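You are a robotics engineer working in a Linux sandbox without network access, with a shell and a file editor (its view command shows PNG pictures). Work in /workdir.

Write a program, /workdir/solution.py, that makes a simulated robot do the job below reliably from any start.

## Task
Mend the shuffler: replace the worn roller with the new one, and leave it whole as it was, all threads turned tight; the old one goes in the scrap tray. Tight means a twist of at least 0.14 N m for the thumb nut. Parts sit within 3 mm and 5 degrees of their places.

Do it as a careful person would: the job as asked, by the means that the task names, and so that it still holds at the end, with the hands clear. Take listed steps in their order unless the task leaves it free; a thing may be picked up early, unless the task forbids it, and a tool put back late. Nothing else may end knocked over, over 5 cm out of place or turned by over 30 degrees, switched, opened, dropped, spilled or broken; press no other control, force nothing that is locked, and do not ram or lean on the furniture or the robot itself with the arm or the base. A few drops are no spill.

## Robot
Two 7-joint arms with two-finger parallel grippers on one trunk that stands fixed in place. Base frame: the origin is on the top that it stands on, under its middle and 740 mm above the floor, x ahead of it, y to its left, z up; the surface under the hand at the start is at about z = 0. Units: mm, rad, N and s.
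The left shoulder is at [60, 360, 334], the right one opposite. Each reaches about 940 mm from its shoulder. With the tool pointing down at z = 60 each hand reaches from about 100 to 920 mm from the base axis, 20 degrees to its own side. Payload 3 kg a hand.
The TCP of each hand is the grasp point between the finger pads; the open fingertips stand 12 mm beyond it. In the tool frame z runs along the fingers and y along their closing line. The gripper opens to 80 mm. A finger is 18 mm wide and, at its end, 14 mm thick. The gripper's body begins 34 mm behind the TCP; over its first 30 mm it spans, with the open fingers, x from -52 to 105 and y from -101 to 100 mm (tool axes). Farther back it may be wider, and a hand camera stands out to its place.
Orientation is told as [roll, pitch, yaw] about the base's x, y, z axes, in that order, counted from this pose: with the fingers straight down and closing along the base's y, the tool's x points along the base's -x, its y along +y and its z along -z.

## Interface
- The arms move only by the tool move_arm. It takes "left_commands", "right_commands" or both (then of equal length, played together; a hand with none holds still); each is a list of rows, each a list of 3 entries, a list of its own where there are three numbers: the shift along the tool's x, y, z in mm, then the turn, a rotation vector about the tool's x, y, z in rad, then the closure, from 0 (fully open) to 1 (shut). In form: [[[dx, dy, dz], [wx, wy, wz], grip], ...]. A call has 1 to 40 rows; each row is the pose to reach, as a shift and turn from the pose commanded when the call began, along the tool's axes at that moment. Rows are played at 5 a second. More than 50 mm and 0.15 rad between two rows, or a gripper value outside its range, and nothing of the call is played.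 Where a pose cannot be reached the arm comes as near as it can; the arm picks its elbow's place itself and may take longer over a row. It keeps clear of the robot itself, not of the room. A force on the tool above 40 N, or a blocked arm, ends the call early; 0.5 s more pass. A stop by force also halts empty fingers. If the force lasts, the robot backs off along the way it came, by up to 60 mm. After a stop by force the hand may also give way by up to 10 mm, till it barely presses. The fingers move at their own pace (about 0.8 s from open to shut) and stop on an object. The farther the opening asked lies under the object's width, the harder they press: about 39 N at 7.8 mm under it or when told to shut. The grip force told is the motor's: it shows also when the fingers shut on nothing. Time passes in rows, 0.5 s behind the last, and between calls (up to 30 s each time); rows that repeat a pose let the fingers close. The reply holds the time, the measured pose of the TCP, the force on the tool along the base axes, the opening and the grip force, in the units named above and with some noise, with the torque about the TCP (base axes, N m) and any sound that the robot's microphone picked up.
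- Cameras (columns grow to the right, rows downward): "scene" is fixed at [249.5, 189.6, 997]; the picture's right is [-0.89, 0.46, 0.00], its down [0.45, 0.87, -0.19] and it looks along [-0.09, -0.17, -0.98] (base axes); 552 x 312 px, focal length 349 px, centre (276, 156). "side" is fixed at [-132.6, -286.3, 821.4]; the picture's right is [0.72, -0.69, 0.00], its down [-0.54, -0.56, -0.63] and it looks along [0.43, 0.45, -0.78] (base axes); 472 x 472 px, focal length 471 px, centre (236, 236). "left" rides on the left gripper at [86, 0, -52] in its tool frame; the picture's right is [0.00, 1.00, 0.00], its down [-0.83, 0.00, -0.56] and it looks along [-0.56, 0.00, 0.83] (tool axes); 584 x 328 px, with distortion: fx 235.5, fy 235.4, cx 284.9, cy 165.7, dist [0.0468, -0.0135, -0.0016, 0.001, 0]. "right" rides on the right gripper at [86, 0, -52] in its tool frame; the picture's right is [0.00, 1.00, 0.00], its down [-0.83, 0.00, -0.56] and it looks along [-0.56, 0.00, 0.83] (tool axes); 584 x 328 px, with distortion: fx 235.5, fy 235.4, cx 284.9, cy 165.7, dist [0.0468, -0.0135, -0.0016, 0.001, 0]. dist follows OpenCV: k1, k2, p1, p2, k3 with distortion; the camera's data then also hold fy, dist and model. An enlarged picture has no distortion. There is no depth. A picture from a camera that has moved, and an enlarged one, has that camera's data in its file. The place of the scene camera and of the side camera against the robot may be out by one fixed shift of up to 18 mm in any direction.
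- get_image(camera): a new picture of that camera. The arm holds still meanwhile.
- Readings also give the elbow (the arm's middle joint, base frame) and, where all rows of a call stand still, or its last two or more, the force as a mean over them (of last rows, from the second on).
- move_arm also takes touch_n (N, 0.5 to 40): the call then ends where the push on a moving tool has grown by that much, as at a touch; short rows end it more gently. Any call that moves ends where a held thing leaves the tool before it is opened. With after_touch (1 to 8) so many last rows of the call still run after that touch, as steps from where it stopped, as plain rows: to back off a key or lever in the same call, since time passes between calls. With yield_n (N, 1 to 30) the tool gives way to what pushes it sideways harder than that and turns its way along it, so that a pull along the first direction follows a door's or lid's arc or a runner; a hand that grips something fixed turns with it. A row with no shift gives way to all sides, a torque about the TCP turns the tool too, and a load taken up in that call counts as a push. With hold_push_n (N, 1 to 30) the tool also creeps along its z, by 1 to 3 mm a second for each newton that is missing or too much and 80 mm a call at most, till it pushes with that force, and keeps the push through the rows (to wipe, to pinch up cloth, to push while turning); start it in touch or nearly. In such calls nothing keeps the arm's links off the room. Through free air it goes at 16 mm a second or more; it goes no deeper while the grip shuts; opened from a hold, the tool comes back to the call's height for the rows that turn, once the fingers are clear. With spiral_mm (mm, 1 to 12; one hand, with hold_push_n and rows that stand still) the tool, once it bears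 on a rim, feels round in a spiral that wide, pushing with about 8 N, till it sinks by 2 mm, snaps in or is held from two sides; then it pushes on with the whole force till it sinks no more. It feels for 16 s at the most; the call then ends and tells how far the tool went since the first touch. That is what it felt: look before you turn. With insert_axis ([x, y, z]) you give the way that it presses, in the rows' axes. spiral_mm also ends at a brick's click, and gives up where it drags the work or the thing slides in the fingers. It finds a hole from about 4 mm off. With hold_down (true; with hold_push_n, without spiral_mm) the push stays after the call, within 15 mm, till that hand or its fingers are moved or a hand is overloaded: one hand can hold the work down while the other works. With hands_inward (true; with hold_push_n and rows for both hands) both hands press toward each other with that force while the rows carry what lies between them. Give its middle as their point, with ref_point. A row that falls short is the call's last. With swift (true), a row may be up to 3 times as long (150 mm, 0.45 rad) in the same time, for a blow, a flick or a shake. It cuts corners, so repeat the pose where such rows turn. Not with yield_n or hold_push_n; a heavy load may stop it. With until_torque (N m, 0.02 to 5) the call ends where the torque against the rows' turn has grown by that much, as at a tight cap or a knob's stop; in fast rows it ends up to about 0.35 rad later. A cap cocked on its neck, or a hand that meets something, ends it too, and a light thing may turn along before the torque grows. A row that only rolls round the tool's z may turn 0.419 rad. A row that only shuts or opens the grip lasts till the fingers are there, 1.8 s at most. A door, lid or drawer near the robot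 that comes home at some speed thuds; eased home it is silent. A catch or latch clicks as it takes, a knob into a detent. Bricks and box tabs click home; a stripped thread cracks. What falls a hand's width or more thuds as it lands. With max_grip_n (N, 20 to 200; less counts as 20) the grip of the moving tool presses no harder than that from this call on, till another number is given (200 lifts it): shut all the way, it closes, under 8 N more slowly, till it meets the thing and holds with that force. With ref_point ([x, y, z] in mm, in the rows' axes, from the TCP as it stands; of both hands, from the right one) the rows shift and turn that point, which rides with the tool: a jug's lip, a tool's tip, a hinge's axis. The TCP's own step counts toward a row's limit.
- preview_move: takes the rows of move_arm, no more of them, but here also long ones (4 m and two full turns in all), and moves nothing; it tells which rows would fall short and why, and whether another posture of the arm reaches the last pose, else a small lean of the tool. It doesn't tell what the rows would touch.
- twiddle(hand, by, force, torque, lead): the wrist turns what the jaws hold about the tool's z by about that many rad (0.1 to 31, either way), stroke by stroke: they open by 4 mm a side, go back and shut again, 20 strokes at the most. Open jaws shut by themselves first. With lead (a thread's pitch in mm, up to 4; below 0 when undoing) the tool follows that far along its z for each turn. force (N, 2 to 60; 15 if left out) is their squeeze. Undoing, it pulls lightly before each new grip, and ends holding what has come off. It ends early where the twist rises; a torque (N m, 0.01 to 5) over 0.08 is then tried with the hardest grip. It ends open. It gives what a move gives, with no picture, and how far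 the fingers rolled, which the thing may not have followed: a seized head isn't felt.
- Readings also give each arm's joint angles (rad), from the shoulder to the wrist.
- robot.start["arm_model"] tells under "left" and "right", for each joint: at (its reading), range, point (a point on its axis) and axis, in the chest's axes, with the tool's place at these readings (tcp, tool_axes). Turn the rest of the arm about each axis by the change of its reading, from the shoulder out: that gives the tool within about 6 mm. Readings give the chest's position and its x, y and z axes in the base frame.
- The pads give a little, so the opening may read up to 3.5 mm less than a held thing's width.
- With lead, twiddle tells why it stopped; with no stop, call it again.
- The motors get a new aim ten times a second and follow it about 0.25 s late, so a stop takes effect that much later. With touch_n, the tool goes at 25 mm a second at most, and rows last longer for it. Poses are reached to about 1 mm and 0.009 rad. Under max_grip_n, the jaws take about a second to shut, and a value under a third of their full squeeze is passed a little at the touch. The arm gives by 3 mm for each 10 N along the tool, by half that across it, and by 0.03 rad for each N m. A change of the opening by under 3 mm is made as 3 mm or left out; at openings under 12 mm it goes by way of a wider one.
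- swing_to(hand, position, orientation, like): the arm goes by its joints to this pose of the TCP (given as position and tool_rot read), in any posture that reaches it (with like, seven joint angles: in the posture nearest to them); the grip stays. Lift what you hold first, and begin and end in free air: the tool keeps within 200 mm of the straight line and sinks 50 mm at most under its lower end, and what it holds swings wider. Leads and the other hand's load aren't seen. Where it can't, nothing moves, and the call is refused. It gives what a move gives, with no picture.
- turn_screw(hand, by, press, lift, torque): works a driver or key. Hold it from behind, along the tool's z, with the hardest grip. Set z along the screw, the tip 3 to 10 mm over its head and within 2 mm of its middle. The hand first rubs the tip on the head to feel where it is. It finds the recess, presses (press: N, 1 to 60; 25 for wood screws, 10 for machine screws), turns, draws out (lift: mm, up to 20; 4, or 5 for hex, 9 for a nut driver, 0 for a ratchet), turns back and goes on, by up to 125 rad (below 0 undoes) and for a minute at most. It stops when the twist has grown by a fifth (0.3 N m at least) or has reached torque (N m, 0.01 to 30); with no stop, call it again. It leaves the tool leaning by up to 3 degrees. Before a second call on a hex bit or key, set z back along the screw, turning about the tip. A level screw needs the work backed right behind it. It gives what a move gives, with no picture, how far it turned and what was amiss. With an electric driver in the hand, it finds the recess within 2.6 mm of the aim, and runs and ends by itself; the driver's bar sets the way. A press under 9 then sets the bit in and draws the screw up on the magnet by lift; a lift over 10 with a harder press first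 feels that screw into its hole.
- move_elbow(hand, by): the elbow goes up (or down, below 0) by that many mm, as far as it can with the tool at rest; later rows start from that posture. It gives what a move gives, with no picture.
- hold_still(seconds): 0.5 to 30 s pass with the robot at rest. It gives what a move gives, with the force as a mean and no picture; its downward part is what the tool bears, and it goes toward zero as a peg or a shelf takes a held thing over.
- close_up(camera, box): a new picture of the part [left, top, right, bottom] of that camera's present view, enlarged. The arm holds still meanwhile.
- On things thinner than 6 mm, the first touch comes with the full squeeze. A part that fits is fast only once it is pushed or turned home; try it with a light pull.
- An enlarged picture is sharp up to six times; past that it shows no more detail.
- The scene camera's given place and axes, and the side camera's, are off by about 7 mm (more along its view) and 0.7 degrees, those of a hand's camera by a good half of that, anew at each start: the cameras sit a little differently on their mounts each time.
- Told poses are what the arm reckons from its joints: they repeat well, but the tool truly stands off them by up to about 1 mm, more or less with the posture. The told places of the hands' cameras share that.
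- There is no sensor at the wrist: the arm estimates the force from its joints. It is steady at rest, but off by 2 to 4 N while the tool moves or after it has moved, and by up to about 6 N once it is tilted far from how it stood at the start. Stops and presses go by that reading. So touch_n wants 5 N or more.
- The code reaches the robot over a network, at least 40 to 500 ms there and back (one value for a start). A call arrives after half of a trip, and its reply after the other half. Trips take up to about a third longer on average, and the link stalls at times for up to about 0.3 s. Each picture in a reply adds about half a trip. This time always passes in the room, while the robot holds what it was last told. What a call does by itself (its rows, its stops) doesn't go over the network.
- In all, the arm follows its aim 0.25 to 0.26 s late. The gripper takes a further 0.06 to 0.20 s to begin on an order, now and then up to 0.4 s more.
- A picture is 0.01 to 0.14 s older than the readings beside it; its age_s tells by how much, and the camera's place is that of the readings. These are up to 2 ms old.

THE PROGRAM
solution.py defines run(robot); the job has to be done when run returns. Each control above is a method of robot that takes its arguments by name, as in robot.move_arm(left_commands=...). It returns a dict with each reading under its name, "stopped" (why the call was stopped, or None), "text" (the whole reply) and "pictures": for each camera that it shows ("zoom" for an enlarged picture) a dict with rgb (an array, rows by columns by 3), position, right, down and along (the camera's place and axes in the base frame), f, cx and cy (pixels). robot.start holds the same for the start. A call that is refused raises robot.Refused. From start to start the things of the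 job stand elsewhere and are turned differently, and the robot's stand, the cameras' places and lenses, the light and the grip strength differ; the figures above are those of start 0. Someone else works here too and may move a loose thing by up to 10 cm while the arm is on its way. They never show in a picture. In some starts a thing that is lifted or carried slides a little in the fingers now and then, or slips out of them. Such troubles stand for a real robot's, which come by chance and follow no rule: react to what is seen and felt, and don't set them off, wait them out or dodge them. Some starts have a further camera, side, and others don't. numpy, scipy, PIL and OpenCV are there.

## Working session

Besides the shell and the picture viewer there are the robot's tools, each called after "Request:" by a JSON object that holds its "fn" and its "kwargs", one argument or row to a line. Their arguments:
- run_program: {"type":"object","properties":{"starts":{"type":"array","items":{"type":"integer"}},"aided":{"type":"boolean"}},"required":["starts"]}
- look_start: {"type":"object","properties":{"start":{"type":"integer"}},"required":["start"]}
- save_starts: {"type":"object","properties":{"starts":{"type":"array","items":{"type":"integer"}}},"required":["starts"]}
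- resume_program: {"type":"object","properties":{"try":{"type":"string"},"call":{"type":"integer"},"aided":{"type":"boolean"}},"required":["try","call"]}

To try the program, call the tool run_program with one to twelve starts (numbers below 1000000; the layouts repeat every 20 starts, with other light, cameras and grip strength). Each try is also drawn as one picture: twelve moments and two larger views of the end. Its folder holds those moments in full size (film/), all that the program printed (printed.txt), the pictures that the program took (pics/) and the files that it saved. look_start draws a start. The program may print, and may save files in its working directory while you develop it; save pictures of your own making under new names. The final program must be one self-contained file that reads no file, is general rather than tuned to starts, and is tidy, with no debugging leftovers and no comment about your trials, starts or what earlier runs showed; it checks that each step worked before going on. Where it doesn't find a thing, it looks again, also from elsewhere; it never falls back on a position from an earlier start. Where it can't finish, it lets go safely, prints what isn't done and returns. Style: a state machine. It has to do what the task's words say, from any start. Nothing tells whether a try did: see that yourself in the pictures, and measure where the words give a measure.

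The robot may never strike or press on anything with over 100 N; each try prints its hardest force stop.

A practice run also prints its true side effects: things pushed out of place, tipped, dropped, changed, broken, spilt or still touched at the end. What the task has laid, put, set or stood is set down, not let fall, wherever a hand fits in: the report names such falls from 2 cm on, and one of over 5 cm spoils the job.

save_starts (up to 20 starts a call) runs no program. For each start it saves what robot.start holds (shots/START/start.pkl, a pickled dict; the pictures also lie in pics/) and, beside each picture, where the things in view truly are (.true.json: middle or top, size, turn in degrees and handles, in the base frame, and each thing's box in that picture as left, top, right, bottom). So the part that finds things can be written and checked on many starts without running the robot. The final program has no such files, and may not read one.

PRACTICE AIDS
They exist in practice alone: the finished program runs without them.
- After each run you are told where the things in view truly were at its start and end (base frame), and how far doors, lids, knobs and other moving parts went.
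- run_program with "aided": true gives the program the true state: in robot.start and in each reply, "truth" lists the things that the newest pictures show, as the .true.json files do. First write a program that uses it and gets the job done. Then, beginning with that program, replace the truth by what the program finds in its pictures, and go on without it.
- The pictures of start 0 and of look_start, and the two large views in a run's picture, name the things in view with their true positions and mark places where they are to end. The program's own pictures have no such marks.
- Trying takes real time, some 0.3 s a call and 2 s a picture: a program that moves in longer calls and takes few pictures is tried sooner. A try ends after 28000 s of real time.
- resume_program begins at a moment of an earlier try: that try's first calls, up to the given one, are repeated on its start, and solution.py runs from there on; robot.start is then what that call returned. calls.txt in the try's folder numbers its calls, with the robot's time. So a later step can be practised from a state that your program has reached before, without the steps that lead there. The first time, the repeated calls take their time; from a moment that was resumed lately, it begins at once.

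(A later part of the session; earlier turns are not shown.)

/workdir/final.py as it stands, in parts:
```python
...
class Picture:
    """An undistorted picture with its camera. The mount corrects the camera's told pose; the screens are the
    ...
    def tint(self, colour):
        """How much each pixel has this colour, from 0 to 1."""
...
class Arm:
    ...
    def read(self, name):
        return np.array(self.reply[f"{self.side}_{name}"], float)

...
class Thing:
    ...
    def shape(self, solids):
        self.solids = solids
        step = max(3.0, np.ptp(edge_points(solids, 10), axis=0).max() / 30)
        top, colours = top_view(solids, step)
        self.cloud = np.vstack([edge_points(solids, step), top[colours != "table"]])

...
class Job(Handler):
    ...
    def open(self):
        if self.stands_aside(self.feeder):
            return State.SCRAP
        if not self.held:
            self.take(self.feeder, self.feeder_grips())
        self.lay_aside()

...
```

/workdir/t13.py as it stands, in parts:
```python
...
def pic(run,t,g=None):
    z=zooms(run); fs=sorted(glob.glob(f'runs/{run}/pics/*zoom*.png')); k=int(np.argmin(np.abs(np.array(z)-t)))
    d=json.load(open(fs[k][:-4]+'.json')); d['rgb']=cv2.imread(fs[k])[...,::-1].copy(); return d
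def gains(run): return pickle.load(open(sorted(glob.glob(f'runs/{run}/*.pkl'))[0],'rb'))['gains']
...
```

```bash
cd /workdir; cat dev.py; cat lg.sh ctx.sh ims.py tl2.py t13.py; ls runs | tail -30
```

```text
# ================================================================ development only
import time as _time, pickle as _pickle, sys as _sys, traceback as _tb
np.set_printoptions(precision=2, suppress=True, linewidth=220)
_log = open('log.txt', 'w', buffering=1)
_state = dict(n=0, t=0, truth={})
def log(*a): print('%7.1f' % _state['t'], *a, file=_log)
def _show(T): return np.r_[T[:3, 3], np.degrees(Rotation.from_matrix(T[:3, :3]).as_euler('xyz'))].round(1)
class _Robot:
    def __init__(s, r): s._r = r; s.start = r.start; s.Refused = r.Refused; s.count = 0
    def __getattr__(s, name):
        f = getattr(s._r, name)
        def g(**kw):
            s.count += 1
            if name == 'move_arm' and _state.get('drop') is not None and 'right_commands' in kw:
                rows = kw['right_commands']; k = _state['drop']
                if k < len(rows):
                    _state['drop'] = None
                    rows = [[a, b, c if i < k else max(0, 1 - (_state['w'] + 9) / 80)] for i, (a, b, c) in enumerate(rows[:k + 3])]
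                    f(right_commands=rows + rows[-1:]); o = f(right_commands=[[[0, 0, 0], [0, 0, 0], 1]] * 2)
                    o['stopped'] = 'the held thing left the tool'; _state['t'] = o['t']
                    log('!! INJECTED DROP at', o['right_position'], 'row', k); return o
                _state['drop'] -= len(rows)
            o = f(**kw); _state['t'] = o.get('t', _state['t'])
            short = {k: (len(v) if k.endswith('commands') else v) for k, v in kw.items()}
            if name == 'preview_move':
                if 'fall short' in o['text']: log('   preview', o['text'][:170].replace('\n', ' '))
                return o
            if name == 'close_up':
                _state['raw'] = o['pictures']['zoom']
                if o.get('truth'):
                    now = ['%s %s %d/%s' % (t['name'], [int(v) for v in t.get('centre', t.get('top'))], t['yaw'], t.get('tilt')) for t in o['truth']]
                    fresh = [t for t in now if t not in _state['truth']]
                    for t in fresh: _state['truth'][t] = 1
                    if fresh: log('      truth', '; '.join(fresh))
                return o
            if name == 'twiddle' and not _state.get('tw'): _state['tw'] = log('keys', [k for k in o if not k.startswith(('left', 'right'))]) or 1
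            extra = ' | '.join(l for l in o['text'].split('chest axes')[-1].split('\n')[1:] if not l.startswith(('head pan', 'stops so far')))
            if name != 'hold_still' or extra:
                log('   #%d' % s.count, name, short, '->', o['right_position'], o['right_tool_rot'], 'F', o['right_ft_force'], 'w', o['right_grip_width'], o['right_gripper_force'], 'el', [int(v) for v in o['right_elbow']], ('>> ' + extra[:400]) if extra else '', ('STOP ' + o['stopped'][:60]) if o['stopped'] else '')
            return o
        return g
def _overlay(pic, solids, T, others):
    sc = 1.5
    im = cv2.resize((np.clip(pic.rgb, 0, 1) ** .8 * 255).astype('u1')[..., ::-1], None, fx=sc, fy=sc, interpolation=cv2.INTER_CUBIC).copy()
    P, N, w = edge_marks(pic, solids, T, others, 1.0, 1.5)
    if len(P):
        m = (apply(inverse(pic.camera) @ T, P) * N).sum(1)
        for a, ww, mm in zip(pic.project(apply(T, P))[0], w, m):
            c = (255, 0, 255) if ww < .3 else (0, 255, 0) if abs(mm) < .3 else (0, 255, 255) if abs(mm) < .7 else (255, 128, 0)
            cv2.circle(im, tuple(int(x) for x in np.round(((a + .5) * sc - .5) * 8)), 8, c, -1, cv2.LINE_AA, 3)
    return im
_fit = fit
def fit(pictures, solids, guess, spread, others, reaches, mount=None):
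    t0 = _time.process_time()
    T, share, m = _fit(pictures, solids, guess, spread, others, reaches, mount)
    _state['n'] += 1; n = _state['n']
    fr = _sys._getframe(1); who = None
    while fr and (fr.f_code.co_name in ('fit_thing', 'refit', '<genexpr>', 'best')): fr = fr.f_back
    who = fr.f_locals.get('thing'); who = who.name if who else '?'
    if fr.f_code.co_name == 'trial':
        _state.setdefault('tr', []).append('%.2f' % share); _state['hp'] = pictures[0]; _state['hs'] = (solids, guess, others)
        return T, share, m
    if fr.f_code.co_name == 'tumbled':
        _state.setdefault('tum', []).append('%.2f' % share); _state['pics'] = pictures
        return T, share, m
    log(' fit%03d' % n, who, fr.f_code.co_name, 'pics', len(pictures), 'share %.2f' % share, _show(T), 'd', (twist_of(inverse(guess) @ T) * [1, 1, 1, 57.3, 57.3, 57.3]).round(2), '' if m is None else 'mount %s' % (twist_of(m) * [1, 1, 1, 57.3, 57.3, 57.3]), '%.1fs' % (_time.process_time() - t0))
    if len(pictures) == 1 or mount is not None:
        cv2.imwrite('fit%03d.jpg' % n, _overlay(pictures[-1], solids, T, others), [cv2.IMWRITE_JPEG_QUALITY, 85])
        if share < 0.55 or spread is IN_HAND:
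            p = pictures[-1]
            _pickle.dump(dict(raw=p.raw, gains=p.gains, camera=p.camera, guess=guess, T=T, spread=spread, reaches=reaches,
                              solids=[(type(s).__name__, vars(s)) for s in solids],
                              others=[([(type(s).__name__, vars(s)) for s in so], U) for so, U in others]), open('fit%03d.pkl' % n, 'wb'))
    return T, share, m
_init = Picture.__init__
def _pinit(self, raw, gains, *a):
    _init(self, raw, gains, *a); self.raw, self.gains = raw, gains
Picture.__init__ = _pinit
_search = search
def search(pictures, solids, key, *a, **k):
    t0 = _time.process_time()
    T, score = _search(pictures, solids, key, *a, **k)
    log(' search', key, '%.2f' % score, None if T is None else _show(T), '%.1fs' % (_time.process_time() - t0))
    return T, score
def _wrap(name):
    f = getattr(Job, name)
    def g(self, *a, **k):
        log('==', name.upper(), *[x.name for x in a if isinstance(x, Thing)])
        try:
            r = f(self, *a, **k)
        except Exception as e:
            log('!!', name, repr(e)); raise
        if isinstance(r, Grip): log('   grip', _show(r.tool @ TOOL_DOWN), r.opening, twist_of(r.turn)[3:])
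        return r
    setattr(Job, name, g)
for _n in [s.name.lower() for s in State if s is not State.DONE] + ['reach_round', 'lay', 'seat', 'find', 'locate']: _wrap(_n)
_feel = Handler.feel
def _feel2(self, goal, *a, **k):
    log('   feel from err', (self.arm.stance - goal).round(3)); r = _feel(self, goal, *a, **k); log('   feel end err', (self.arm.stance - goal).round(3)); return r
Handler.feel = _feel2
_locate = Job.locate
def _locate2(self, thing):
    _state['tum'] = []
    try: _locate(self, thing)
    finally:
        log('   located', thing.name, _show(thing.place), thing.level, 'centre', apply(thing.place, (thing.cloud.max(0) + thing.cloud.min(0)) / 2).round(1), 'tilt %d' % np.degrees(np.arccos(np.clip(thing.place[2, 2], -1, 1))), ' '.join(_state['tum']))
        for p in _state.pop('pics', []):
            _state['n'] += 1
            cv2.imwrite('fit%03d.jpg' % _state['n'], _overlay(p, thing.solids, thing.place, self.parts([thing])), [cv2.IMWRITE_JPEG_QUALITY, 85])
        log('   overlays up to', _state['n'])
Job.locate = _locate2
_ch = Handler.check_hold
def _ch2(self):
    _state['tr'] = []; t = self.held; before = t.local
    _ch(self); _state['n'] += 1; n = _state['n']
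    log(' hold%03d' % n, t.name, 'kept' if t.local is before else 'd %s' % (twist_of(t.local @ inverse(before)) * [1, 1, 1, 57.3, 57.3, 57.3]).round(1), 'centre', apply(t.place, (t.cloud.max(0) + t.cloud.min(0)) / 2).round(1), 'tilt %d' % np.degrees(np.arccos(np.clip(t.place[2, 2], -1, 1))), ' '.join(_state['tr'][:14]), len(_state['tr']))
    cv2.imwrite('fit%03d.jpg' % n, _overlay(_state['hp'], t.solids, t.place, self.parts()), [cv2.IMWRITE_JPEG_QUALITY, 85])
Handler.check_hold = _ch2
import os as _os, re as _re
_START = int((_re.findall(r'start(\d+)', _os.getcwd()) or [0])[0]); log('cwd', _os.getcwd())
_rng = np.random.default_rng(_START); _dropped = set()
_visit = Mover.visit
def _visit2(self, options):
    who = _sys._getframe(1).f_code.co_name
    if 100000 <= _START < 300000 and self.held and who == 'carry':
        key = (id(self.held), _sys._getframe(2).f_code.co_name)
        if key not in _dropped:
            _dropped.add(key)
            if _rng.random() < (0.6 if _START < 200000 else 1):
                go = self.go
                def go2(path, **k):
                    if _rng.random() < 0.35: path = [raised(p, _rng.uniform(20, 60)) for p in path[:-1]] + path[-1:]
                    n = len(between([self.arm.stance] + list(path), 45, .14))
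                    _state['drop'], _state['w'] = int(_rng.integers(0, max(1, n - 1))), self.held_width
                    return go(path, **k)
                self.go = go2
                try: return _visit(self, options)
                finally: del self.go; _state['drop'] = None
    return _visit(self, options)
Mover.visit = _visit2
if 200000 <= _START < 300000:
    def _unscrew(self):
        nut = self.nuts[_START // 20 % 2]
        log('== DROP TEST round', _state.get('round', 0))
        if self.stands_aside(nut):
            print('stands after round', _state.get('round', 0))
            _state['round'] = _state.get('round', 0) + 1
            if _state['round'] > 3: return State.DONE
            _dropped.discard((id(nut), 'seat'))
            pictures = self.measure(self.shuffler); self.take(nut, self.nut_grips(nut))
            tip = shifted(NUT_SEATS[_START // 20 % 2], THREAD_LENGTH * Z)
            self.seat(self.shuffler, pictures, [tip @ pose(turn=turn * Z) for turn in TWELFTHS], LEAD_IN)
        if nut.carrier is self.shuffler: self.turn_off(nut)
        elif not self.held: self.take(nut, self.nut_grips(nut))
        self.set_up(nut)
    Job.unscrew = _unscrew
def run(robot):
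    try:
        Job(_Robot(robot)).run()
    except Exception:
        log(_tb.format_exc()); print(_tb.format_exc()[-600:])
#!/bin/bash
# usage: lg.sh run from to  (times)
awk -v a=${2:-0} -v b=${3:-99999} '$1+0>=a && $1+0<=b' /workdir/runs/$1/log.txt | sed -e "s/{'right_commands': //; s/move_arm/mv/; s/'//g; s/stopped in row \([0-9]*\) (right hand): the force on the tool changed by as much as was asked; the commanded pose now lies on the rows line, as far along as the tool got/TOUCH/; s/STOP stopped in row.*//; s/right hand would fall short: //; s/no clear posture reaches.*//; s/  */ /g" | awk '/preview/{n++; if(n<=2)print; next} {if(n>2)print "   ("n" previews)"; n=0; print}' | cut -c1-${4:-210}
#!/bin/bash
# usage: ctx.sh run pattern before after [nth]
/workdir/lg.sh $1 0 99999 ${6:-190} | grep -v "feel from" | grep -m ${5:-1} -B$3 -A$4 -E "$2" | tail -$(($3+$4+1))
import sys,cv2,numpy as np,glob
nc=int(sys.argv[1]); fs=[]; run=None
for a in sys.argv[2:]:
    if '_start' in a and '/' not in a: run=a
    elif a.isdigit(): fs.append((f'/workdir/runs/{run}/fit{int(a):03d}.jpg',run[-3:]+' '+a))
    else: fs.append((a,a[-18:]))
W=1500//nc; ims=[]
for f,l in fs:
    im=cv2.imread(f)
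    if im is None: im=np.zeros((100,100,3),'u1')
    s=min(W/im.shape[1],W*.75/im.shape[0]); im=cv2.resize(im,None,fx=s,fy=s,interpolation=cv2.INTER_AREA); cv2.putText(im,l,(4,16),0,.55,(255,255,255),1,cv2.LINE_AA); ims.append(im)
H=max(i.shape[0] for i in ims); M=np.zeros((H*-(-len(ims)//nc),W*nc,3),'u1')
for k,i in enumerate(ims): M[k//nc*H:k//nc*H+i.shape[0],k%nc*W:k%nc*W+i.shape[1]]=i
cv2.imwrite('/workdir/v/a.png',M)
import pickle,time,glob,json
exec(open('/workdir/final.py').read())
np.set_printoptions(precision=2,suppress=True,linewidth=200)
def truths(s):
    th={}
    for f in sorted(glob.glob(f'/workdir/shots/{s%20}/pics/*.true.json')):
        for t in json.load(open(f))['things']: th[t['name']]=t
    return th
def tpose(t,z=0):
    c=t.get('centre',t.get('top')); return upright(c[0],c[1],z,np.radians(t['yaw']))
def job(s):
    class R: start=pickle.load(open(f'/workdir/shots/{s}/start.pkl','rb'))
    j=Job(R); th=truths(s)
    j.shuffler.put(tpose(th['card feeder'])); j.new.put(tpose(th['new roller'],19)); j.tray.put(tpose(th['scrap tray'])); j.leaflet.put(tpose(th['leaflet']))
    return j
exec(open('tl2.py').read())
import re
def zooms(run): return [float(l.split()[1]) for l in open(f'runs/{run}/calls.txt') if 'close_up' in l]
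def pic(run,t,g=None):
    z=zooms(run); fs=sorted(glob.glob(f'runs/{run}/pics/*zoom*.png')); k=int(np.argmin(np.abs(np.array(z)-t)))
    d=json.load(open(fs[k][:-4]+'.json')); d['rgb']=cv2.imread(fs[k])[...,::-1].copy(); return d
def gains(run): return pickle.load(open(sorted(glob.glob(f'runs/{run}/*.pkl'))[0],'rb'))['gains']
SET=[('016_start1',738.8),('016_start1',745.1),('016_start1',758.8),('016_start1',779),('016_start100000',842),('016_start100000',848),('016_start100000',856),('016_start4',624),('016_start7',585),('016_start4',12)]
if __name__=='__main__':
    ims=[]
    for run,t in SET:
        p=Picture(pic(run,t),gains(run))
        a=(np.clip(p.rgb,0,1)*255).astype('u1')[...,::-1]
        v=p.hsv[...,2]; b=cv2.applyColorMap((np.clip(v/.7,0,1)*255).astype('u1'),cv2.COLORMAP_JET)
        c=cv2.cvtColor((p.tint('drab')*255).astype('u1'),cv2.COLOR_GRAY2BGR)
        ims.append(cv2.resize(np.hstack([a,b,c]),(990,200)))
    cv2.imwrite('v/a.png',np.vstack([np.hstack(ims[i:i+2]) for i in range(0,10,2)]))
018_start15
018_start16
018_start18
018_start3
018_start4
018_start7
019_start22
019_start23
019_start24
019_start25
019_start26
019_start27
019_start28
019_start29
019_start30
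019_start35
019_start36
019_start38
020_start200001
020_start200009
020_start200014
020_start200022
020_start200032
020_start200037
020_start23
020_start26
020_start27
020_start35
020_start36
020_start38
```

```bash
cd /workdir; grep -n -E "located|== LOCATE|!!|search" runs/020_start38/log.txt | cut -c1-250 | sed -n 1,80p; cat runs/020_start38/printed.txt | tail -20
```

```text
9:   18.5  search cream 0.74 [ 591.5   97.3    0.     0.     0.  -105.7] 0.4s
13:   24.2  search red 0.89 [ 332.4  208.1    0.     0.     0.  -119.1] 0.3s
14:   24.2  search red 0.98 [ 332.3  209.9    0.     0.     0.  -117.5] 0.3s
15:   24.2  search red 0.55 [ 332.4  213.5    0.     0.     0.  -118.4] 0.3s
16:   24.2  search blue 0.82 [311.1 -50.    0.    0.    0.  -90. ] 0.2s
17:   24.2  search blue 0.86 [311.9 -46.9   0.    0.    0.   90.3] 0.2s
18:   24.2  search blue 0.00 None 0.0s
19:   24.2  search orange 0.50 [ 192.4  386.7   19.     0.     0.  -104.8] 0.1s
20:   24.2  search orange 0.81 [194.  408.1  19.    0.    0.   79. ] 0.1s
21:   24.2  search orange 0.93 [194.3 415.1  19.    0.    0.   63.1] 0.2s
67:  272.2 !! lay Retry('the thumb nut slipped out of the fingers')
68:  272.2 !! unscrew Retry('the thumb nut slipped out of the fingers')
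81:  286.1 == LOCATE thumb nut
86:  303.8  search brass 0.34 [323.3 249.2   0.    0.    0.  -54.6] 1.6s
87:  303.8  search brass 0.34 [ 316.2  227.8   17.     0.     0.  -148. ] 1.4s
88:  303.8  search brass 0.30 [308.  204.5  36.    0.    0.  -79.3] 1.1s
89:  303.8  search brass 0.32 [ 385.3  188.1   55.     0.     0.  -162.6] 0.9s
90:  303.8  search brass 0.37 [289.5 181.9  70.    0.    0.  -75.5] 0.6s
91:  303.8  search brass 0.58 [ 383.5  158.    83.     0.     0.  -150.7] 0.6s
96:  334.3  search brass 0.51 [ 75.2 291.1   0.    0.    0.  145.8] 1.2s
97:  334.3  search brass 0.52 [131.8 255.7  17.    0.    0.  -34.2] 1.2s
98:  334.3  search brass 0.52 [197.3  94.7  36.    0.    0.  -89.3] 1.0s
99:  334.3  search brass 0.34 [213.9 202.5  55.    0.    0.  149.7] 0.8s
100:  334.3  search brass 0.34 [ 304.   150.1   70.     0.     0.  -125.4] 0.7s
101:  334.3  search brass 0.50 [348.  177.1  83.    0.    0.  -48.5] 0.6s
104:  346.9  search brass 0.00 None 0.0s
106:  351.3  search brass 0.58 [393.4 191.    0.    0.    0.   -7. ] 0.1s
110:  371.6  search brass 0.41 [259.2 152.    0.    0.    0.   81.3] 0.4s
111:  371.6  search brass 0.41 [ 79.2 116.9  17.    0.    0.  -56.4] 0.5s
112:  371.6  search brass 0.55 [ 169.   135.3   36.     0.     0.  -141.4] 0.5s
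113:  371.6  search brass 0.40 [251.6 155.2  55.    0.    0.   13.5] 0.5s
114:  371.6  search brass 0.56 [382.7 179.3  70.    0.    0.  -57.5] 0.4s
115:  371.6  search brass 0.39 [385.9 180.8  83.    0.    0.   97.2] 0.4s
120:  390.3  search brass 0.39 [275.  109.7   0.    0.    0.  173.3] 0.7s
121:  390.3  search brass 0.45 [266.  106.1  17.    0.    0.   89.5] 0.7s
122:  390.3  search brass 0.23 [259.1 126.7  36.    0.    0.  153.8] 0.6s
123:  390.3  search brass 0.15 [251.2 145.6  55.    0.    0.  140. ] 0.6s
124:  390.3  search brass 0.19 [247.4 158.2  70.    0.    0.  -96.4] 0.5s
125:  390.3  search brass 0.18 [ 241.7  170.1   83.     0.     0.  -166.4] 0.5s
131:  415.6  search brass 0.45 [ 270.4   97.8    0.     0.     0.  -103.3] 0.6s
132:  415.6  search brass 0.39 [265.8 103.5  17.    0.    0.   77.5] 0.6s
133:  415.6  search brass 0.24 [256.1 116.   36.    0.    0.  -87.6] 0.6s
134:  415.6  search brass 0.16 [245.5 122.8  55.    0.    0.   -5.4] 0.6s
135:  415.6  search brass 0.11 [ 234.1  126.9   70.     0.     0.  -175.8] 0.5s
136:  415.6  search brass 0.10 [300.7 144.6  83.    0.    0.  -54.9] 0.5s
140:  433.8  search brass 0.00 None 0.0s
142:  438.1  search brass 0.57 [393.7 190.8   0.    0.    0.  -95.8] 0.1s
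147:  460.0  search brass 0.37 [211.  313.4   0.    0.    0.  144.5] 0.4s
148:  460.0  search brass 0.29 [ 220.4  305.9   17.     0.     0.  -120.7] 0.4s
149:  460.0  search brass 0.39 [334.8 166.   36.    0.    0.  -76.6] 0.4s
150:  460.0  search brass 0.17 [331.6 321.6  55.    0.    0.  153.1] 0.4s
151:  460.0  search brass 0.56 [382.7 179.1  70.    0.    0.   33.6] 0.4s
152:  460.0  search brass 0.37 [397.3 182.5  83.    0.    0.   14.6] 0.4s
156:  475.6  search brass 0.00 None 0.0s
158:  480.0  search brass 0.00 None 0.0s
160:  485.4  search brass 0.00 None 0.0s
162:  490.2  search brass 0.00 None 0.0s
164:  496.0  search brass 0.29 [ 608.2 -440.     0.     0.     0.   131.1] 0.1s
166:  500.7  search brass 0.22 [ 555.1 -554.4    0.     0.     0.     1.9] 0.2s
167:  500.7  search brass 0.33 [ 463.4 -446.1    0.     0.     0.   -11. ] 0.3s
168:  500.7  search brass 0.72 [441.5 230.7   0.    0.    0.  155.5] 0.1s
174:  526.8  search brass 0.20 [421.3 134.2   0.    0.    0.   98. ] 0.4s
175:  526.8  search brass 0.11 [305.5 368.6  17.    0.    0.  163.5] 0.4s
176:  526.8  search brass 0.16 [340.1 337.4  36.    0.    0.   54.9] 0.4s
177:  526.8  search brass 0.55 [354.9 195.5  55.    0.    0.  -42.4] 0.4s
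178:  526.8  search brass 0.55 [384.  175.8  70.    0.    0.  -87.7] 0.4s
179:  526.8  search brass 0.36 [400.1 170.1  83.    0.    0.  -41.2] 0.4s
180:  526.8 !! locate Retry('the thumb nut is not to be seen')
181:  526.8    located thumb nut [354.9 195.5  79.2   0.    0.  -42.4] None centre [354.9 195.5  91.1] tilt 0 0.27 0.27 0.26 0.29 0.26 0.31 0.51 0.51 0.28 0.27 0.28 0.28 0.32 0.37 0.30 0.21 0.21 0.23 0.23 0.41 0.21 0.30 0.29 0.18 0.20 0.20 0.30 0.30 
183:  526.8 !! recover Retry('the thumb nut is not to be seen')
197:  545.5 == LOCATE thumb nut
202:  565.5  search brass 0.62 [264.9  87.7   0.    0.    0.   75. ] 0.6s
203:  565.5  search brass 0.70 [ 275.4  104.8   17.     0.     0.  -168.5] 0.5s
204:  565.5  search brass 0.29 [284.8 122.1  36.    0.    0.   99.8] 0.6s
205:  565.5  search brass 0.22 [ 292.9  142.7   55.     0.     0.  -169.3] 0.5s
206:  565.5  search brass 0.47 [383.1 179.3  70.    0.    0.  106.1] 0.5s
207:  565.5  search brass 0.62 [377.8 181.   83.    0.    0.   96.3] 0.5s
211:  584.5  search brass 0.43 [269.1 104.4   0.    0.    0.  101.2] 0.6s
212:  584.5  search brass 0.44 [273.7 103.7  17.    0.    0.   82. ] 0.5s
213:  584.5  search brass 0.22 [276.  120.6  36.    0.    0.  130.2] 0.6s
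While taking off the thumb nuts: the thumb nut slipped out of the fingers.
While seeing how things stand: the thumb nut is not to be seen.
While taking off the thumb nuts: the thumb nut slipped out of the fingers.
While fitting the new roller: the arm stopped on its way: the arm fell short.
While screwing the thumb nuts tight: the thumb nut does not lie as it did.
The shuffler is mended.
```

```bash
cd /workdir; cat > t18.py <<'E'
exec(open('t13.py').read().split("SET=")[0])
import sys
def show(items,W=500,H=300,nc=3,tint='brass'):
    ims=[]
    for run,t in items:
        p=Picture(pic(run,t),gains(run))
        a=(np.clip(p.rgb,0,1)**.8*255).astype('u1')[...,::-1]
        c=cv2.cvtColor((p.tint(tint)*255).astype('u1'),cv2.COLOR_GRAY2BGR)
        s=min(W/a.shape[1],H/a.shape[0]); o=np.zeros((2*H,W,3),'u1')
        for k,im in enumerate((a,c)):
            im=cv2.resize(np.ascontiguousarray(im),None,fx=s,fy=s,interpolation=cv2.INTER_AREA); o[k*H:k*H+im.shape[0],:im.shape[1]]=im[:H,:W]
        cv2.putText(o,'%s %s'%(run[-6:],t),(4,16),0,.5,(255,255,255),1); ims.append(o)
    while len(ims)%nc: ims.append(0*ims[0])
    cv2.imwrite('v/a.png',np.vstack([np.hstack(ims[i:i+nc]) for i in range(0,len(ims),nc)]))
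if __name__=='__main__':
    run=sys.argv[1]; show([(run,float(t)) for t in sys.argv[2:]])
E
python3 - <<'E'
z=[float(l.split()[1]) for l in open('/workdir/runs/020_start38/calls.txt') if 'close_up' in l]
print([t for t in z if 270<t<620])
E
./lg.sh 020_start38 262 420 200 | grep -v "feel from" | head -70
```

```text
[276.4, 280.6, 286.4, 291.9, 298.1, 304.1, 321.4, 328.3, 334.5, 347.2, 351.6, 360.4, 366.4, 371.8, 379.3, 384.9, 390.5, 397.9, 403.5, 415.8, 434.0, 438.4, 447.2, 454.8, 460.2, 475.8, 480.2, 485.6, 490.4, 496.2, 501.0, 501.6, 502.2, 513.2, 521.0, 527.1, 533.3, 539.8, 545.8, 549.9, 555.5, 565.7, 573.5, 579.1, 584.7, 598.3, 602.7, 612.0, 617.6]
 263.5 #58 mv 6, touch_n: 9.0} -> [277.2, 233.7, 136.7] [0.002, 0.005, -1.191] F [-1.6, -1.6, -1.7] w 21.2 36.6 el [284, -206, 516] 
 264.8 #59 mv 3} -> [277.7, 233.6, 159.1] [0.002, 0.005, -1.191] F [-0.7, -2.4, -1.8] w 21.2 37.1 el [278, -213, 526] 
 266.1 truth card shuffler [307, 166, 46] -118/0; card feeder [328, 207, 90] -118/0; feed roller [340, 229, 69] -118/11; thumb nut [278, 234, 146] 60/0; thumb nut [380, 181, 91] -118/0; worn roller [3
 266.1 fit012 shuffler confirm pics 1 share 0.87 [ 327.9 207.4 -0.1 0.1 -0. -117.6] d [ 0.61 -1.35 -0.1 0.06 -0.04 0.64] 0.1s
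 266.1 == LAY
 267.9 hold014 thumb nut d [ 1.6 -0.5 0.4 0.1 2.5 -0. ] centre [276.5 235.5 146.7] tilt 2 0.75 1
 269.7 #64 move_elbow {hand: right, by: 300} -> [278.1, 233.5, 159.1] [0.002, 0.007, -1.19] F [-1.4, -2.5, -1.5] w 21.2 37.1 el [221, -191, 563] 
 272.2 #66 mv 35} -> [318.1, 128.7, 129.4] [0.002, -0.004, -1.815] F [-1.4, -0.7, 0.0] w 0.0 25.6 el [204, -234, 597] >> stopped in row 8 (right hand): the held thing left the tool; the commanded pose
 272.2 !! lay Retry(the thumb nut slipped out of the fingers)
 272.2 !! unscrew Retry(the thumb nut slipped out of the fingers)
 272.2 == RECOVER
 273.4 #67 mv 2} -> [318.2, 128.5, 129.8] [0.002, -0.004, -1.817] F [-0.7, -0.4, -1.6] w 0.0 25.5 el [204, -234, 597] 
 274.9 #68 mv 2} -> [318.1, 128.6, 129.7] [0.002, -0.004, -1.817] F [-0.7, -0.4, -1.6] w 40.0 0.1 el [204, -234, 597] 
 276.1 truth thumb nut [303, 167, 91] 46/0
 276.1 fit015 shuffler confirm pics 1 share 0.85 [ 327.9 207.5 0. -0. -0. -117.6] d [-0.11 -0.01 0.01 -0.05 -0.04 0.02] 0.1s
 276.1 fit016 shuffler confirm pics 1 share 0.84 [ 327.9 207.5 -0. -0.1 -0. -117.6] d [-0.12 -0.01 -0. -0.06 -0.03 0.03] 0.1s
 276.1 fit017 shuffler confirm pics 1 share 0.84 [ 327.9 207.5 0. -0. -0. -117.6] d [-0.13 -0.01 0. -0.05 -0.03 0.02] 0.2s
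 279.1 #72 mv 6} -> [317.8, 184.8, 211.9] [0.002, -0.004, -1.815] F [-2.1, -2.2, -0.3] w 40.0 0.1 el [194, -230, 603] 
 280.4 fit018 shuffler confirm pics 1 share 0.94 [ 327.6 207.2 0.1 -0.1 -0.1 -117.7] d [ 0.42 -0.16 0.11 -0.05 -0.13 -0.07] 0.1s
 284.9 #76 mv 15} -> [300.1, 214.3, 212.7] [0.0, -0.004, 2.899] F [-0.9, -1.2, -1.0] w 40.0 0.0 el [173, -204, 598] 
 286.1 fit019 shuffler confirm pics 1 share 0.89 [ 327.7 207.5 0.2 -0. -0. -117.6] d [-0.25 -0.06 0.22 -0.03 -0. 0.04] 0.1s
 286.1 fit020 shuffler confirm pics 2 share 0.92 [ 327.6 207.4 0.2 -0.1 -0. -117.6] d [ 0.06 0.02 0.22 -0.06 -0.04 -0.02] 0.2s
 286.1 == LOCATE thumb nut
 290.4 #80 mv 13} -> [302.3, 143.2, 129.5] [-0.007, -0.251, 2.508] F [-0.3, -1.7, -0.5] w 40.0 0.1 el [188, -223, 601] 
 296.6 #84 mv 18} -> [325.0, 140.5, 114.8] [0.012, -0.005, 0.937] F [-2.5, -4.8, 16.9] w 39.7 0.1 el [154, -187, 595] 
 302.6 #88 mv 16} -> [292.8, 65.5, 86.5] [-0.01, -0.012, -0.636] F [-1.1, -1.2, -0.1] w 40.0 0.1 el [117, -198, 611] 
 303.8 truth thumb nut [308, 160, 89] -6/74
 303.8 search brass 0.34 [323.3 249.2 0. 0. 0. -54.6] 1.6s
 303.8 search brass 0.34 [ 316.2 227.8 17. 0. 0. -148. ] 1.4s
 303.8 search brass 0.30 [308. 204.5 36. 0. 0. -79.3] 1.1s
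 303.8 search brass 0.32 [ 385.3 188.1 55. 0. 0. -162.6] 0.9s
 303.8 search brass 0.37 [289.5 181.9 70. 0. 0. -75.5] 0.6s
 303.8 search brass 0.58 [ 383.5 158. 83. 0. 0. -150.7] 0.6s
 315.6 #92 mv 21} -> [337.3, 108.5, 113.9] [-0.007, -0.147, 1.983] F [-0.9, -1.9, -1.8] w 40.0 0.0 el [179, -224, 605] 
 319.9 #93 mv 18} -> [370.9, 142.1, 113.8] [0.002, -0.253, -2.206] F [-0.9, -0.7, -0.1] w 40.0 0.0 el [251, -203, 548] 
 326.8 #97 mv 21} -> [387.9, 151.0, 90.7] [0.002, -0.253, 2.112] F [-1.4, -1.6, -0.1] w 40.0 0.1 el [228, -202, 564] 
 333.0 #101 mv 18} -> [440.7, 117.0, 101.2] [-0.003, -0.257, 0.543] F [-1.2, -1.4, 0.3] w 40.0 0.0 el [148, -155, 572] 
 334.3 search brass 0.51 [ 75.2 291.1 0. 0. 0. 145.8] 1.2s
 334.3 search brass 0.52 [131.8 255.7 17. 0. 0. -34.2] 1.2s
 334.3 search brass 0.52 [197.3 94.7 36. 0. 0. -89.3] 1.0s
 334.3 search brass 0.34 [213.9 202.5 55. 0. 0. 149.7] 0.8s
 334.3 search brass 0.34 [ 304. 150.1 70. 0. 0. -125.4] 0.7s
 334.3 search brass 0.50 [348. 177.1 83. 0. 0. -48.5] 0.6s
 334.3 == FIND thumb nut
 345.7 #105 mv 20} -> [336.6, -61.1, 400.2] [0.003, 0.4, 1.298] F [-1.4, 0.1, 0.2] w 40.0 0.2 el [98, -378, 658] 
 346.9 search brass 0.00 None 0.0s
 350.1 #109 mv 9} -> [334.0, 180.9, 399.6] [0.005, 0.4, 1.3] F [-0.9, -1.2, -0.7] w 40.0 0.0 el [120, -150, 577] 
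 351.3 search brass 0.58 [393.4 191. 0. 0. 0. -7. ] 0.1s
 358.9 #113 mv 30} -> [455.0, 227.3, 101.0] [-0.002, -0.248, 1.696] F [-0.6, -2.2, 0.5] w 40.0 0.0 el [177, -115, 515] 
 364.9 #117 mv 17} -> [413.3, 192.6, 140.7] [-0.002, -0.005, -3.02] F [-0.3, -2.4, -0.5] w 40.0 0.0 el [171, -150, 558] 
 370.3 #121 mv 13} -> [428.3, 126.8, 100.5] [0.0, -0.244, -2.234] F [-0.6, -1.2, -0.3] w 40.0 0.1 el [210, -159, 544] 
 371.6 search brass 0.41 [259.2 152. 0. 0. 0. 81.3] 0.4s
 371.6 search brass 0.41 [ 79.2 116.9 17. 0. 0. -56.4] 0.5s
 371.6 search brass 0.55 [ 169. 135.3 36. 0. 0. -141.4] 0.5s
 371.6 search brass 0.40 [251.6 155.2 55. 0. 0. 13.5] 0.5s
 371.6 search brass 0.56 [382.7 179.3 70. 0. 0. -57.5] 0.4s
 371.6 search brass 0.39 [385.9 180.8 83. 0. 0. 97.2] 0.4s
 377.8 #125 mv 11} -> [162.8, 126.7, 90.0] [0.005, -0.005, -2.234] F [-1.7, -1.6, -0.5] w 40.0 0.0 el [104, -191, 609] >> heard: thud 
 379.1 truth thumb nut [273, 104, 26] 158/74
 383.4 #129 mv 15} -> [160.0, 143.0, 90.6] [0.0, -0.005, 2.48] F [-0.6, -1.7, -0.7] w 40.0 0.1 el [73, -178, 604] 
 389.1 #133 mv 15} -> [174.9, 143.3, 91.1] [-0.003, 0.0, 0.911] F [-1.3, -1.5, -1.1] w 40.0 0.1 el [41, -170, 599] 
 390.3 search brass 0.39 [275. 109.7 0. 0. 0. 173.3] 0.7s
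 390.3 search brass 0.45 [266. 106.1 17. 0. 0. 89.5] 0.7s
 390.3 search brass 0.23 [259.1 126.7 36. 0. 0. 153.8] 0.6s
 390.3 search brass 0.15 [251.2 145.6 55. 0. 0. 140. ] 0.6s
 390.3 search brass 0.19 [247.4 158.2 70. 0. 0. -96.4] 0.5s
 390.3 search brass 0.18 [ 241.7 170.1 83. 0. 0. -166.4] 0.5s
 396.4 #137 mv 6} -> [273.3, 114.5, 107.0] [-0.003, 0.0, 0.911] F [-2.8, -2.9, 0.2] w 40.0 0.0 el [74, -176, 604] 
 402.0 #141 mv 15} -> [274.6, 100.0, 107.6] [0.002, 0.0, -0.658] F [-0.5, -0.3, 0.2] w 40.0 0.1 el [34, -168, 597] 
 405.1 #144 move_elbow {hand: right, by: 300} -> [274.7, 100.0, 107.6] [0.004, -0.002, -0.656] F [-0.5, -1.0, -0.8] w 40.0 0.1 el [87, -189, 611] 
```

```bash
cd /workdir; python3 t18.py 020_start38 291.9 298.1 304.1 397.9 403.5 415.8
```

```text
(no output)
```

View /workdir/v/a.png

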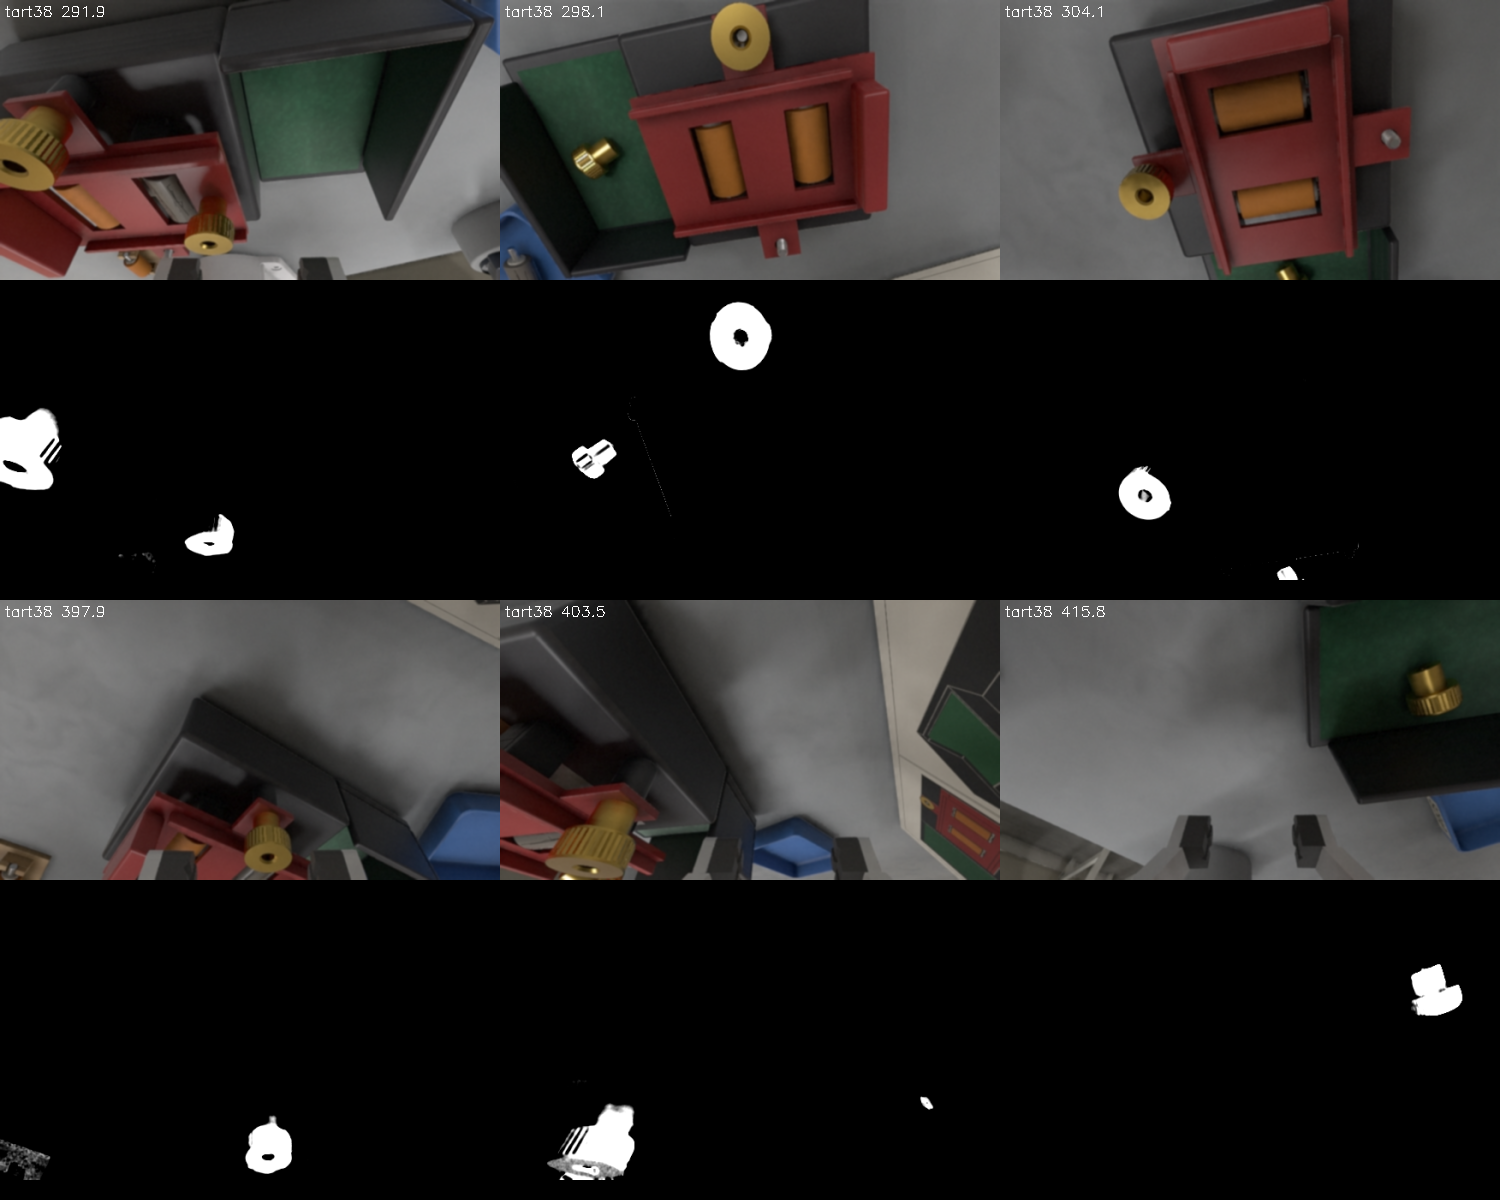

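```bash
cd /workdir; ls runs/020_start38/pics | grep png | wc -l;  ls runs/020_start38/pics | grep png | head -80 | tr '\n' ' '; grep -c close_up runs/020_start38/calls.txt; head -12 runs/020_start38/calls.txt; cat runs/020_start38/pics/$(ls runs/020_start38/pics | grep zoom.json | head -1)
```

```text
176
000_left.png 000_right.png 000_scene.png 000_side.png 008_zoom.png 010_zoom.png 015_zoom.png 020_zoom.png 025_zoom.png 030_zoom.png 036_zoom.png 043_zoom.png 048_zoom.png 053_zoom.png 059_zoom.png 076_zoom.png 078_zoom.png 086_zoom.png 090_zoom.png 094_zoom.png 099_zoom.png 1010_zoom.png 1015_zoom.png 1019_zoom.png 1023_zoom.png 1027_zoom.png 103_zoom.png 107_zoom.png 113_zoom.png 118_zoom.png 122_zoom.png 127_zoom.png 131_zoom.png 135_zoom.png 140_zoom.png 144_zoom.png 148_zoom.png 153_zoom.png 157_zoom.png 161_zoom.png 165_zoom.png 172_zoom.png 178_zoom.png 182_zoom.png 186_zoom.png 192_zoom.png 196_zoom.png 201_zoom.png 206_zoom.png 210_zoom.png 214_zoom.png 218_zoom.png 222_zoom.png 223_zoom.png 224_zoom.png 230_zoom.png 235_zoom.png 239_zoom.png 244_zoom.png 249_zoom.png 253_zoom.png 257_zoom.png 261_zoom.png 267_zoom.png 271_zoom.png 275_zoom.png 279_zoom.png 284_zoom.png 288_zoom.png 292_zoom.png 296_zoom.png 300_zoom.png 305_zoom.png 309_zoom.png 314_zoom.png 331_zoom.png 333_zoom.png 339_zoom.png 348_zoom.png 352_zoom.png 172
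1 5.5 s move_arm
2 7.0 s move_arm
3 7.3 s preview_move
4 11.2 s move_arm
5 12.5 s hold_still
6 12.7 s close_up
7 14.1 s hold_still
8 14.3 s close_up
9 14.7 s preview_move
10 17.2 s move_arm
11 18.5 s hold_still
12 18.7 s close_up
{"position": [319.3, -117.0, 480.3], "right": [-0.9649, 0.2626, 0.0036], "down": [0.2582, 0.9459, 0.1965], "along": [0.0483, 0.1906, -0.9805], "f": 239.5, "cx": 289.6, "cy": 164.7, "age_s": 0.029}
```

```bash
cd /workdir; sed -i "s#fs=sorted(glob.glob(f'runs/{run}/pics/\*zoom\*.png'))#fs=sorted(glob.glob(f'runs/{run}/pics/*zoom*.png'),key=lambda f:int(f.split('/')[-1].split('_')[0]))#" t13.py
for d in runs/0{1[0-9],20}_start*; do s=${d##*start}; if [ $s -lt 100000 ] && [ -f $d/log.txt ]; then n=$(grep -c "== LAY\|== SEAT" $d/log.txt); l=$(grep -E "^ *[0-9.]+ (== LAY|== SEAT|!! (lay|seat|unscrew|screw|open|close|scrap|fit_roller) Retry\(.the .* slipped)" $d/log.txt | awk '/==/{n++} /slipped/{if($1!=t)printf "%s@%s(carry %d,%s) ", $6 $7,$1,n,$3; t=$1}'); [ -n "$l" ] && echo "$d carries $n: $l"; fi; done; ls -d runs/0{1[0-9],20}_start* | wc -l
```

```text
runs/013_start12 carries 7: nutslipped@1068.7(carry 7,seat) 
runs/014_start5 carries 5: nutslipped@268.6(carry 0,unscrew) 
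runs/014_start8 carries 8: nutslipped@831.6(carry 6,screw) 
runs/016_start1 carries 5: nutslipped@528.1(carry 1,unscrew) 
runs/019_start23 carries 7: nutslipped@809.6(carry 7,screw) 
runs/019_start27 carries 1: nutslipped@293.4(carry 1,lay) 
runs/019_start35 carries 8: nutslipped@1225.5(carry 8,seat) 
runs/020_start38 carries 7: nutslipped@272.2(carry 1,lay) nutslipped@898.4(carry 2,unscrew) 
75
```

```bash
cd /workdir; python3 t18.py 020_start38 291.9 298.1 304.1 397.9 403.5 415.8
```

```text
(no output)
```

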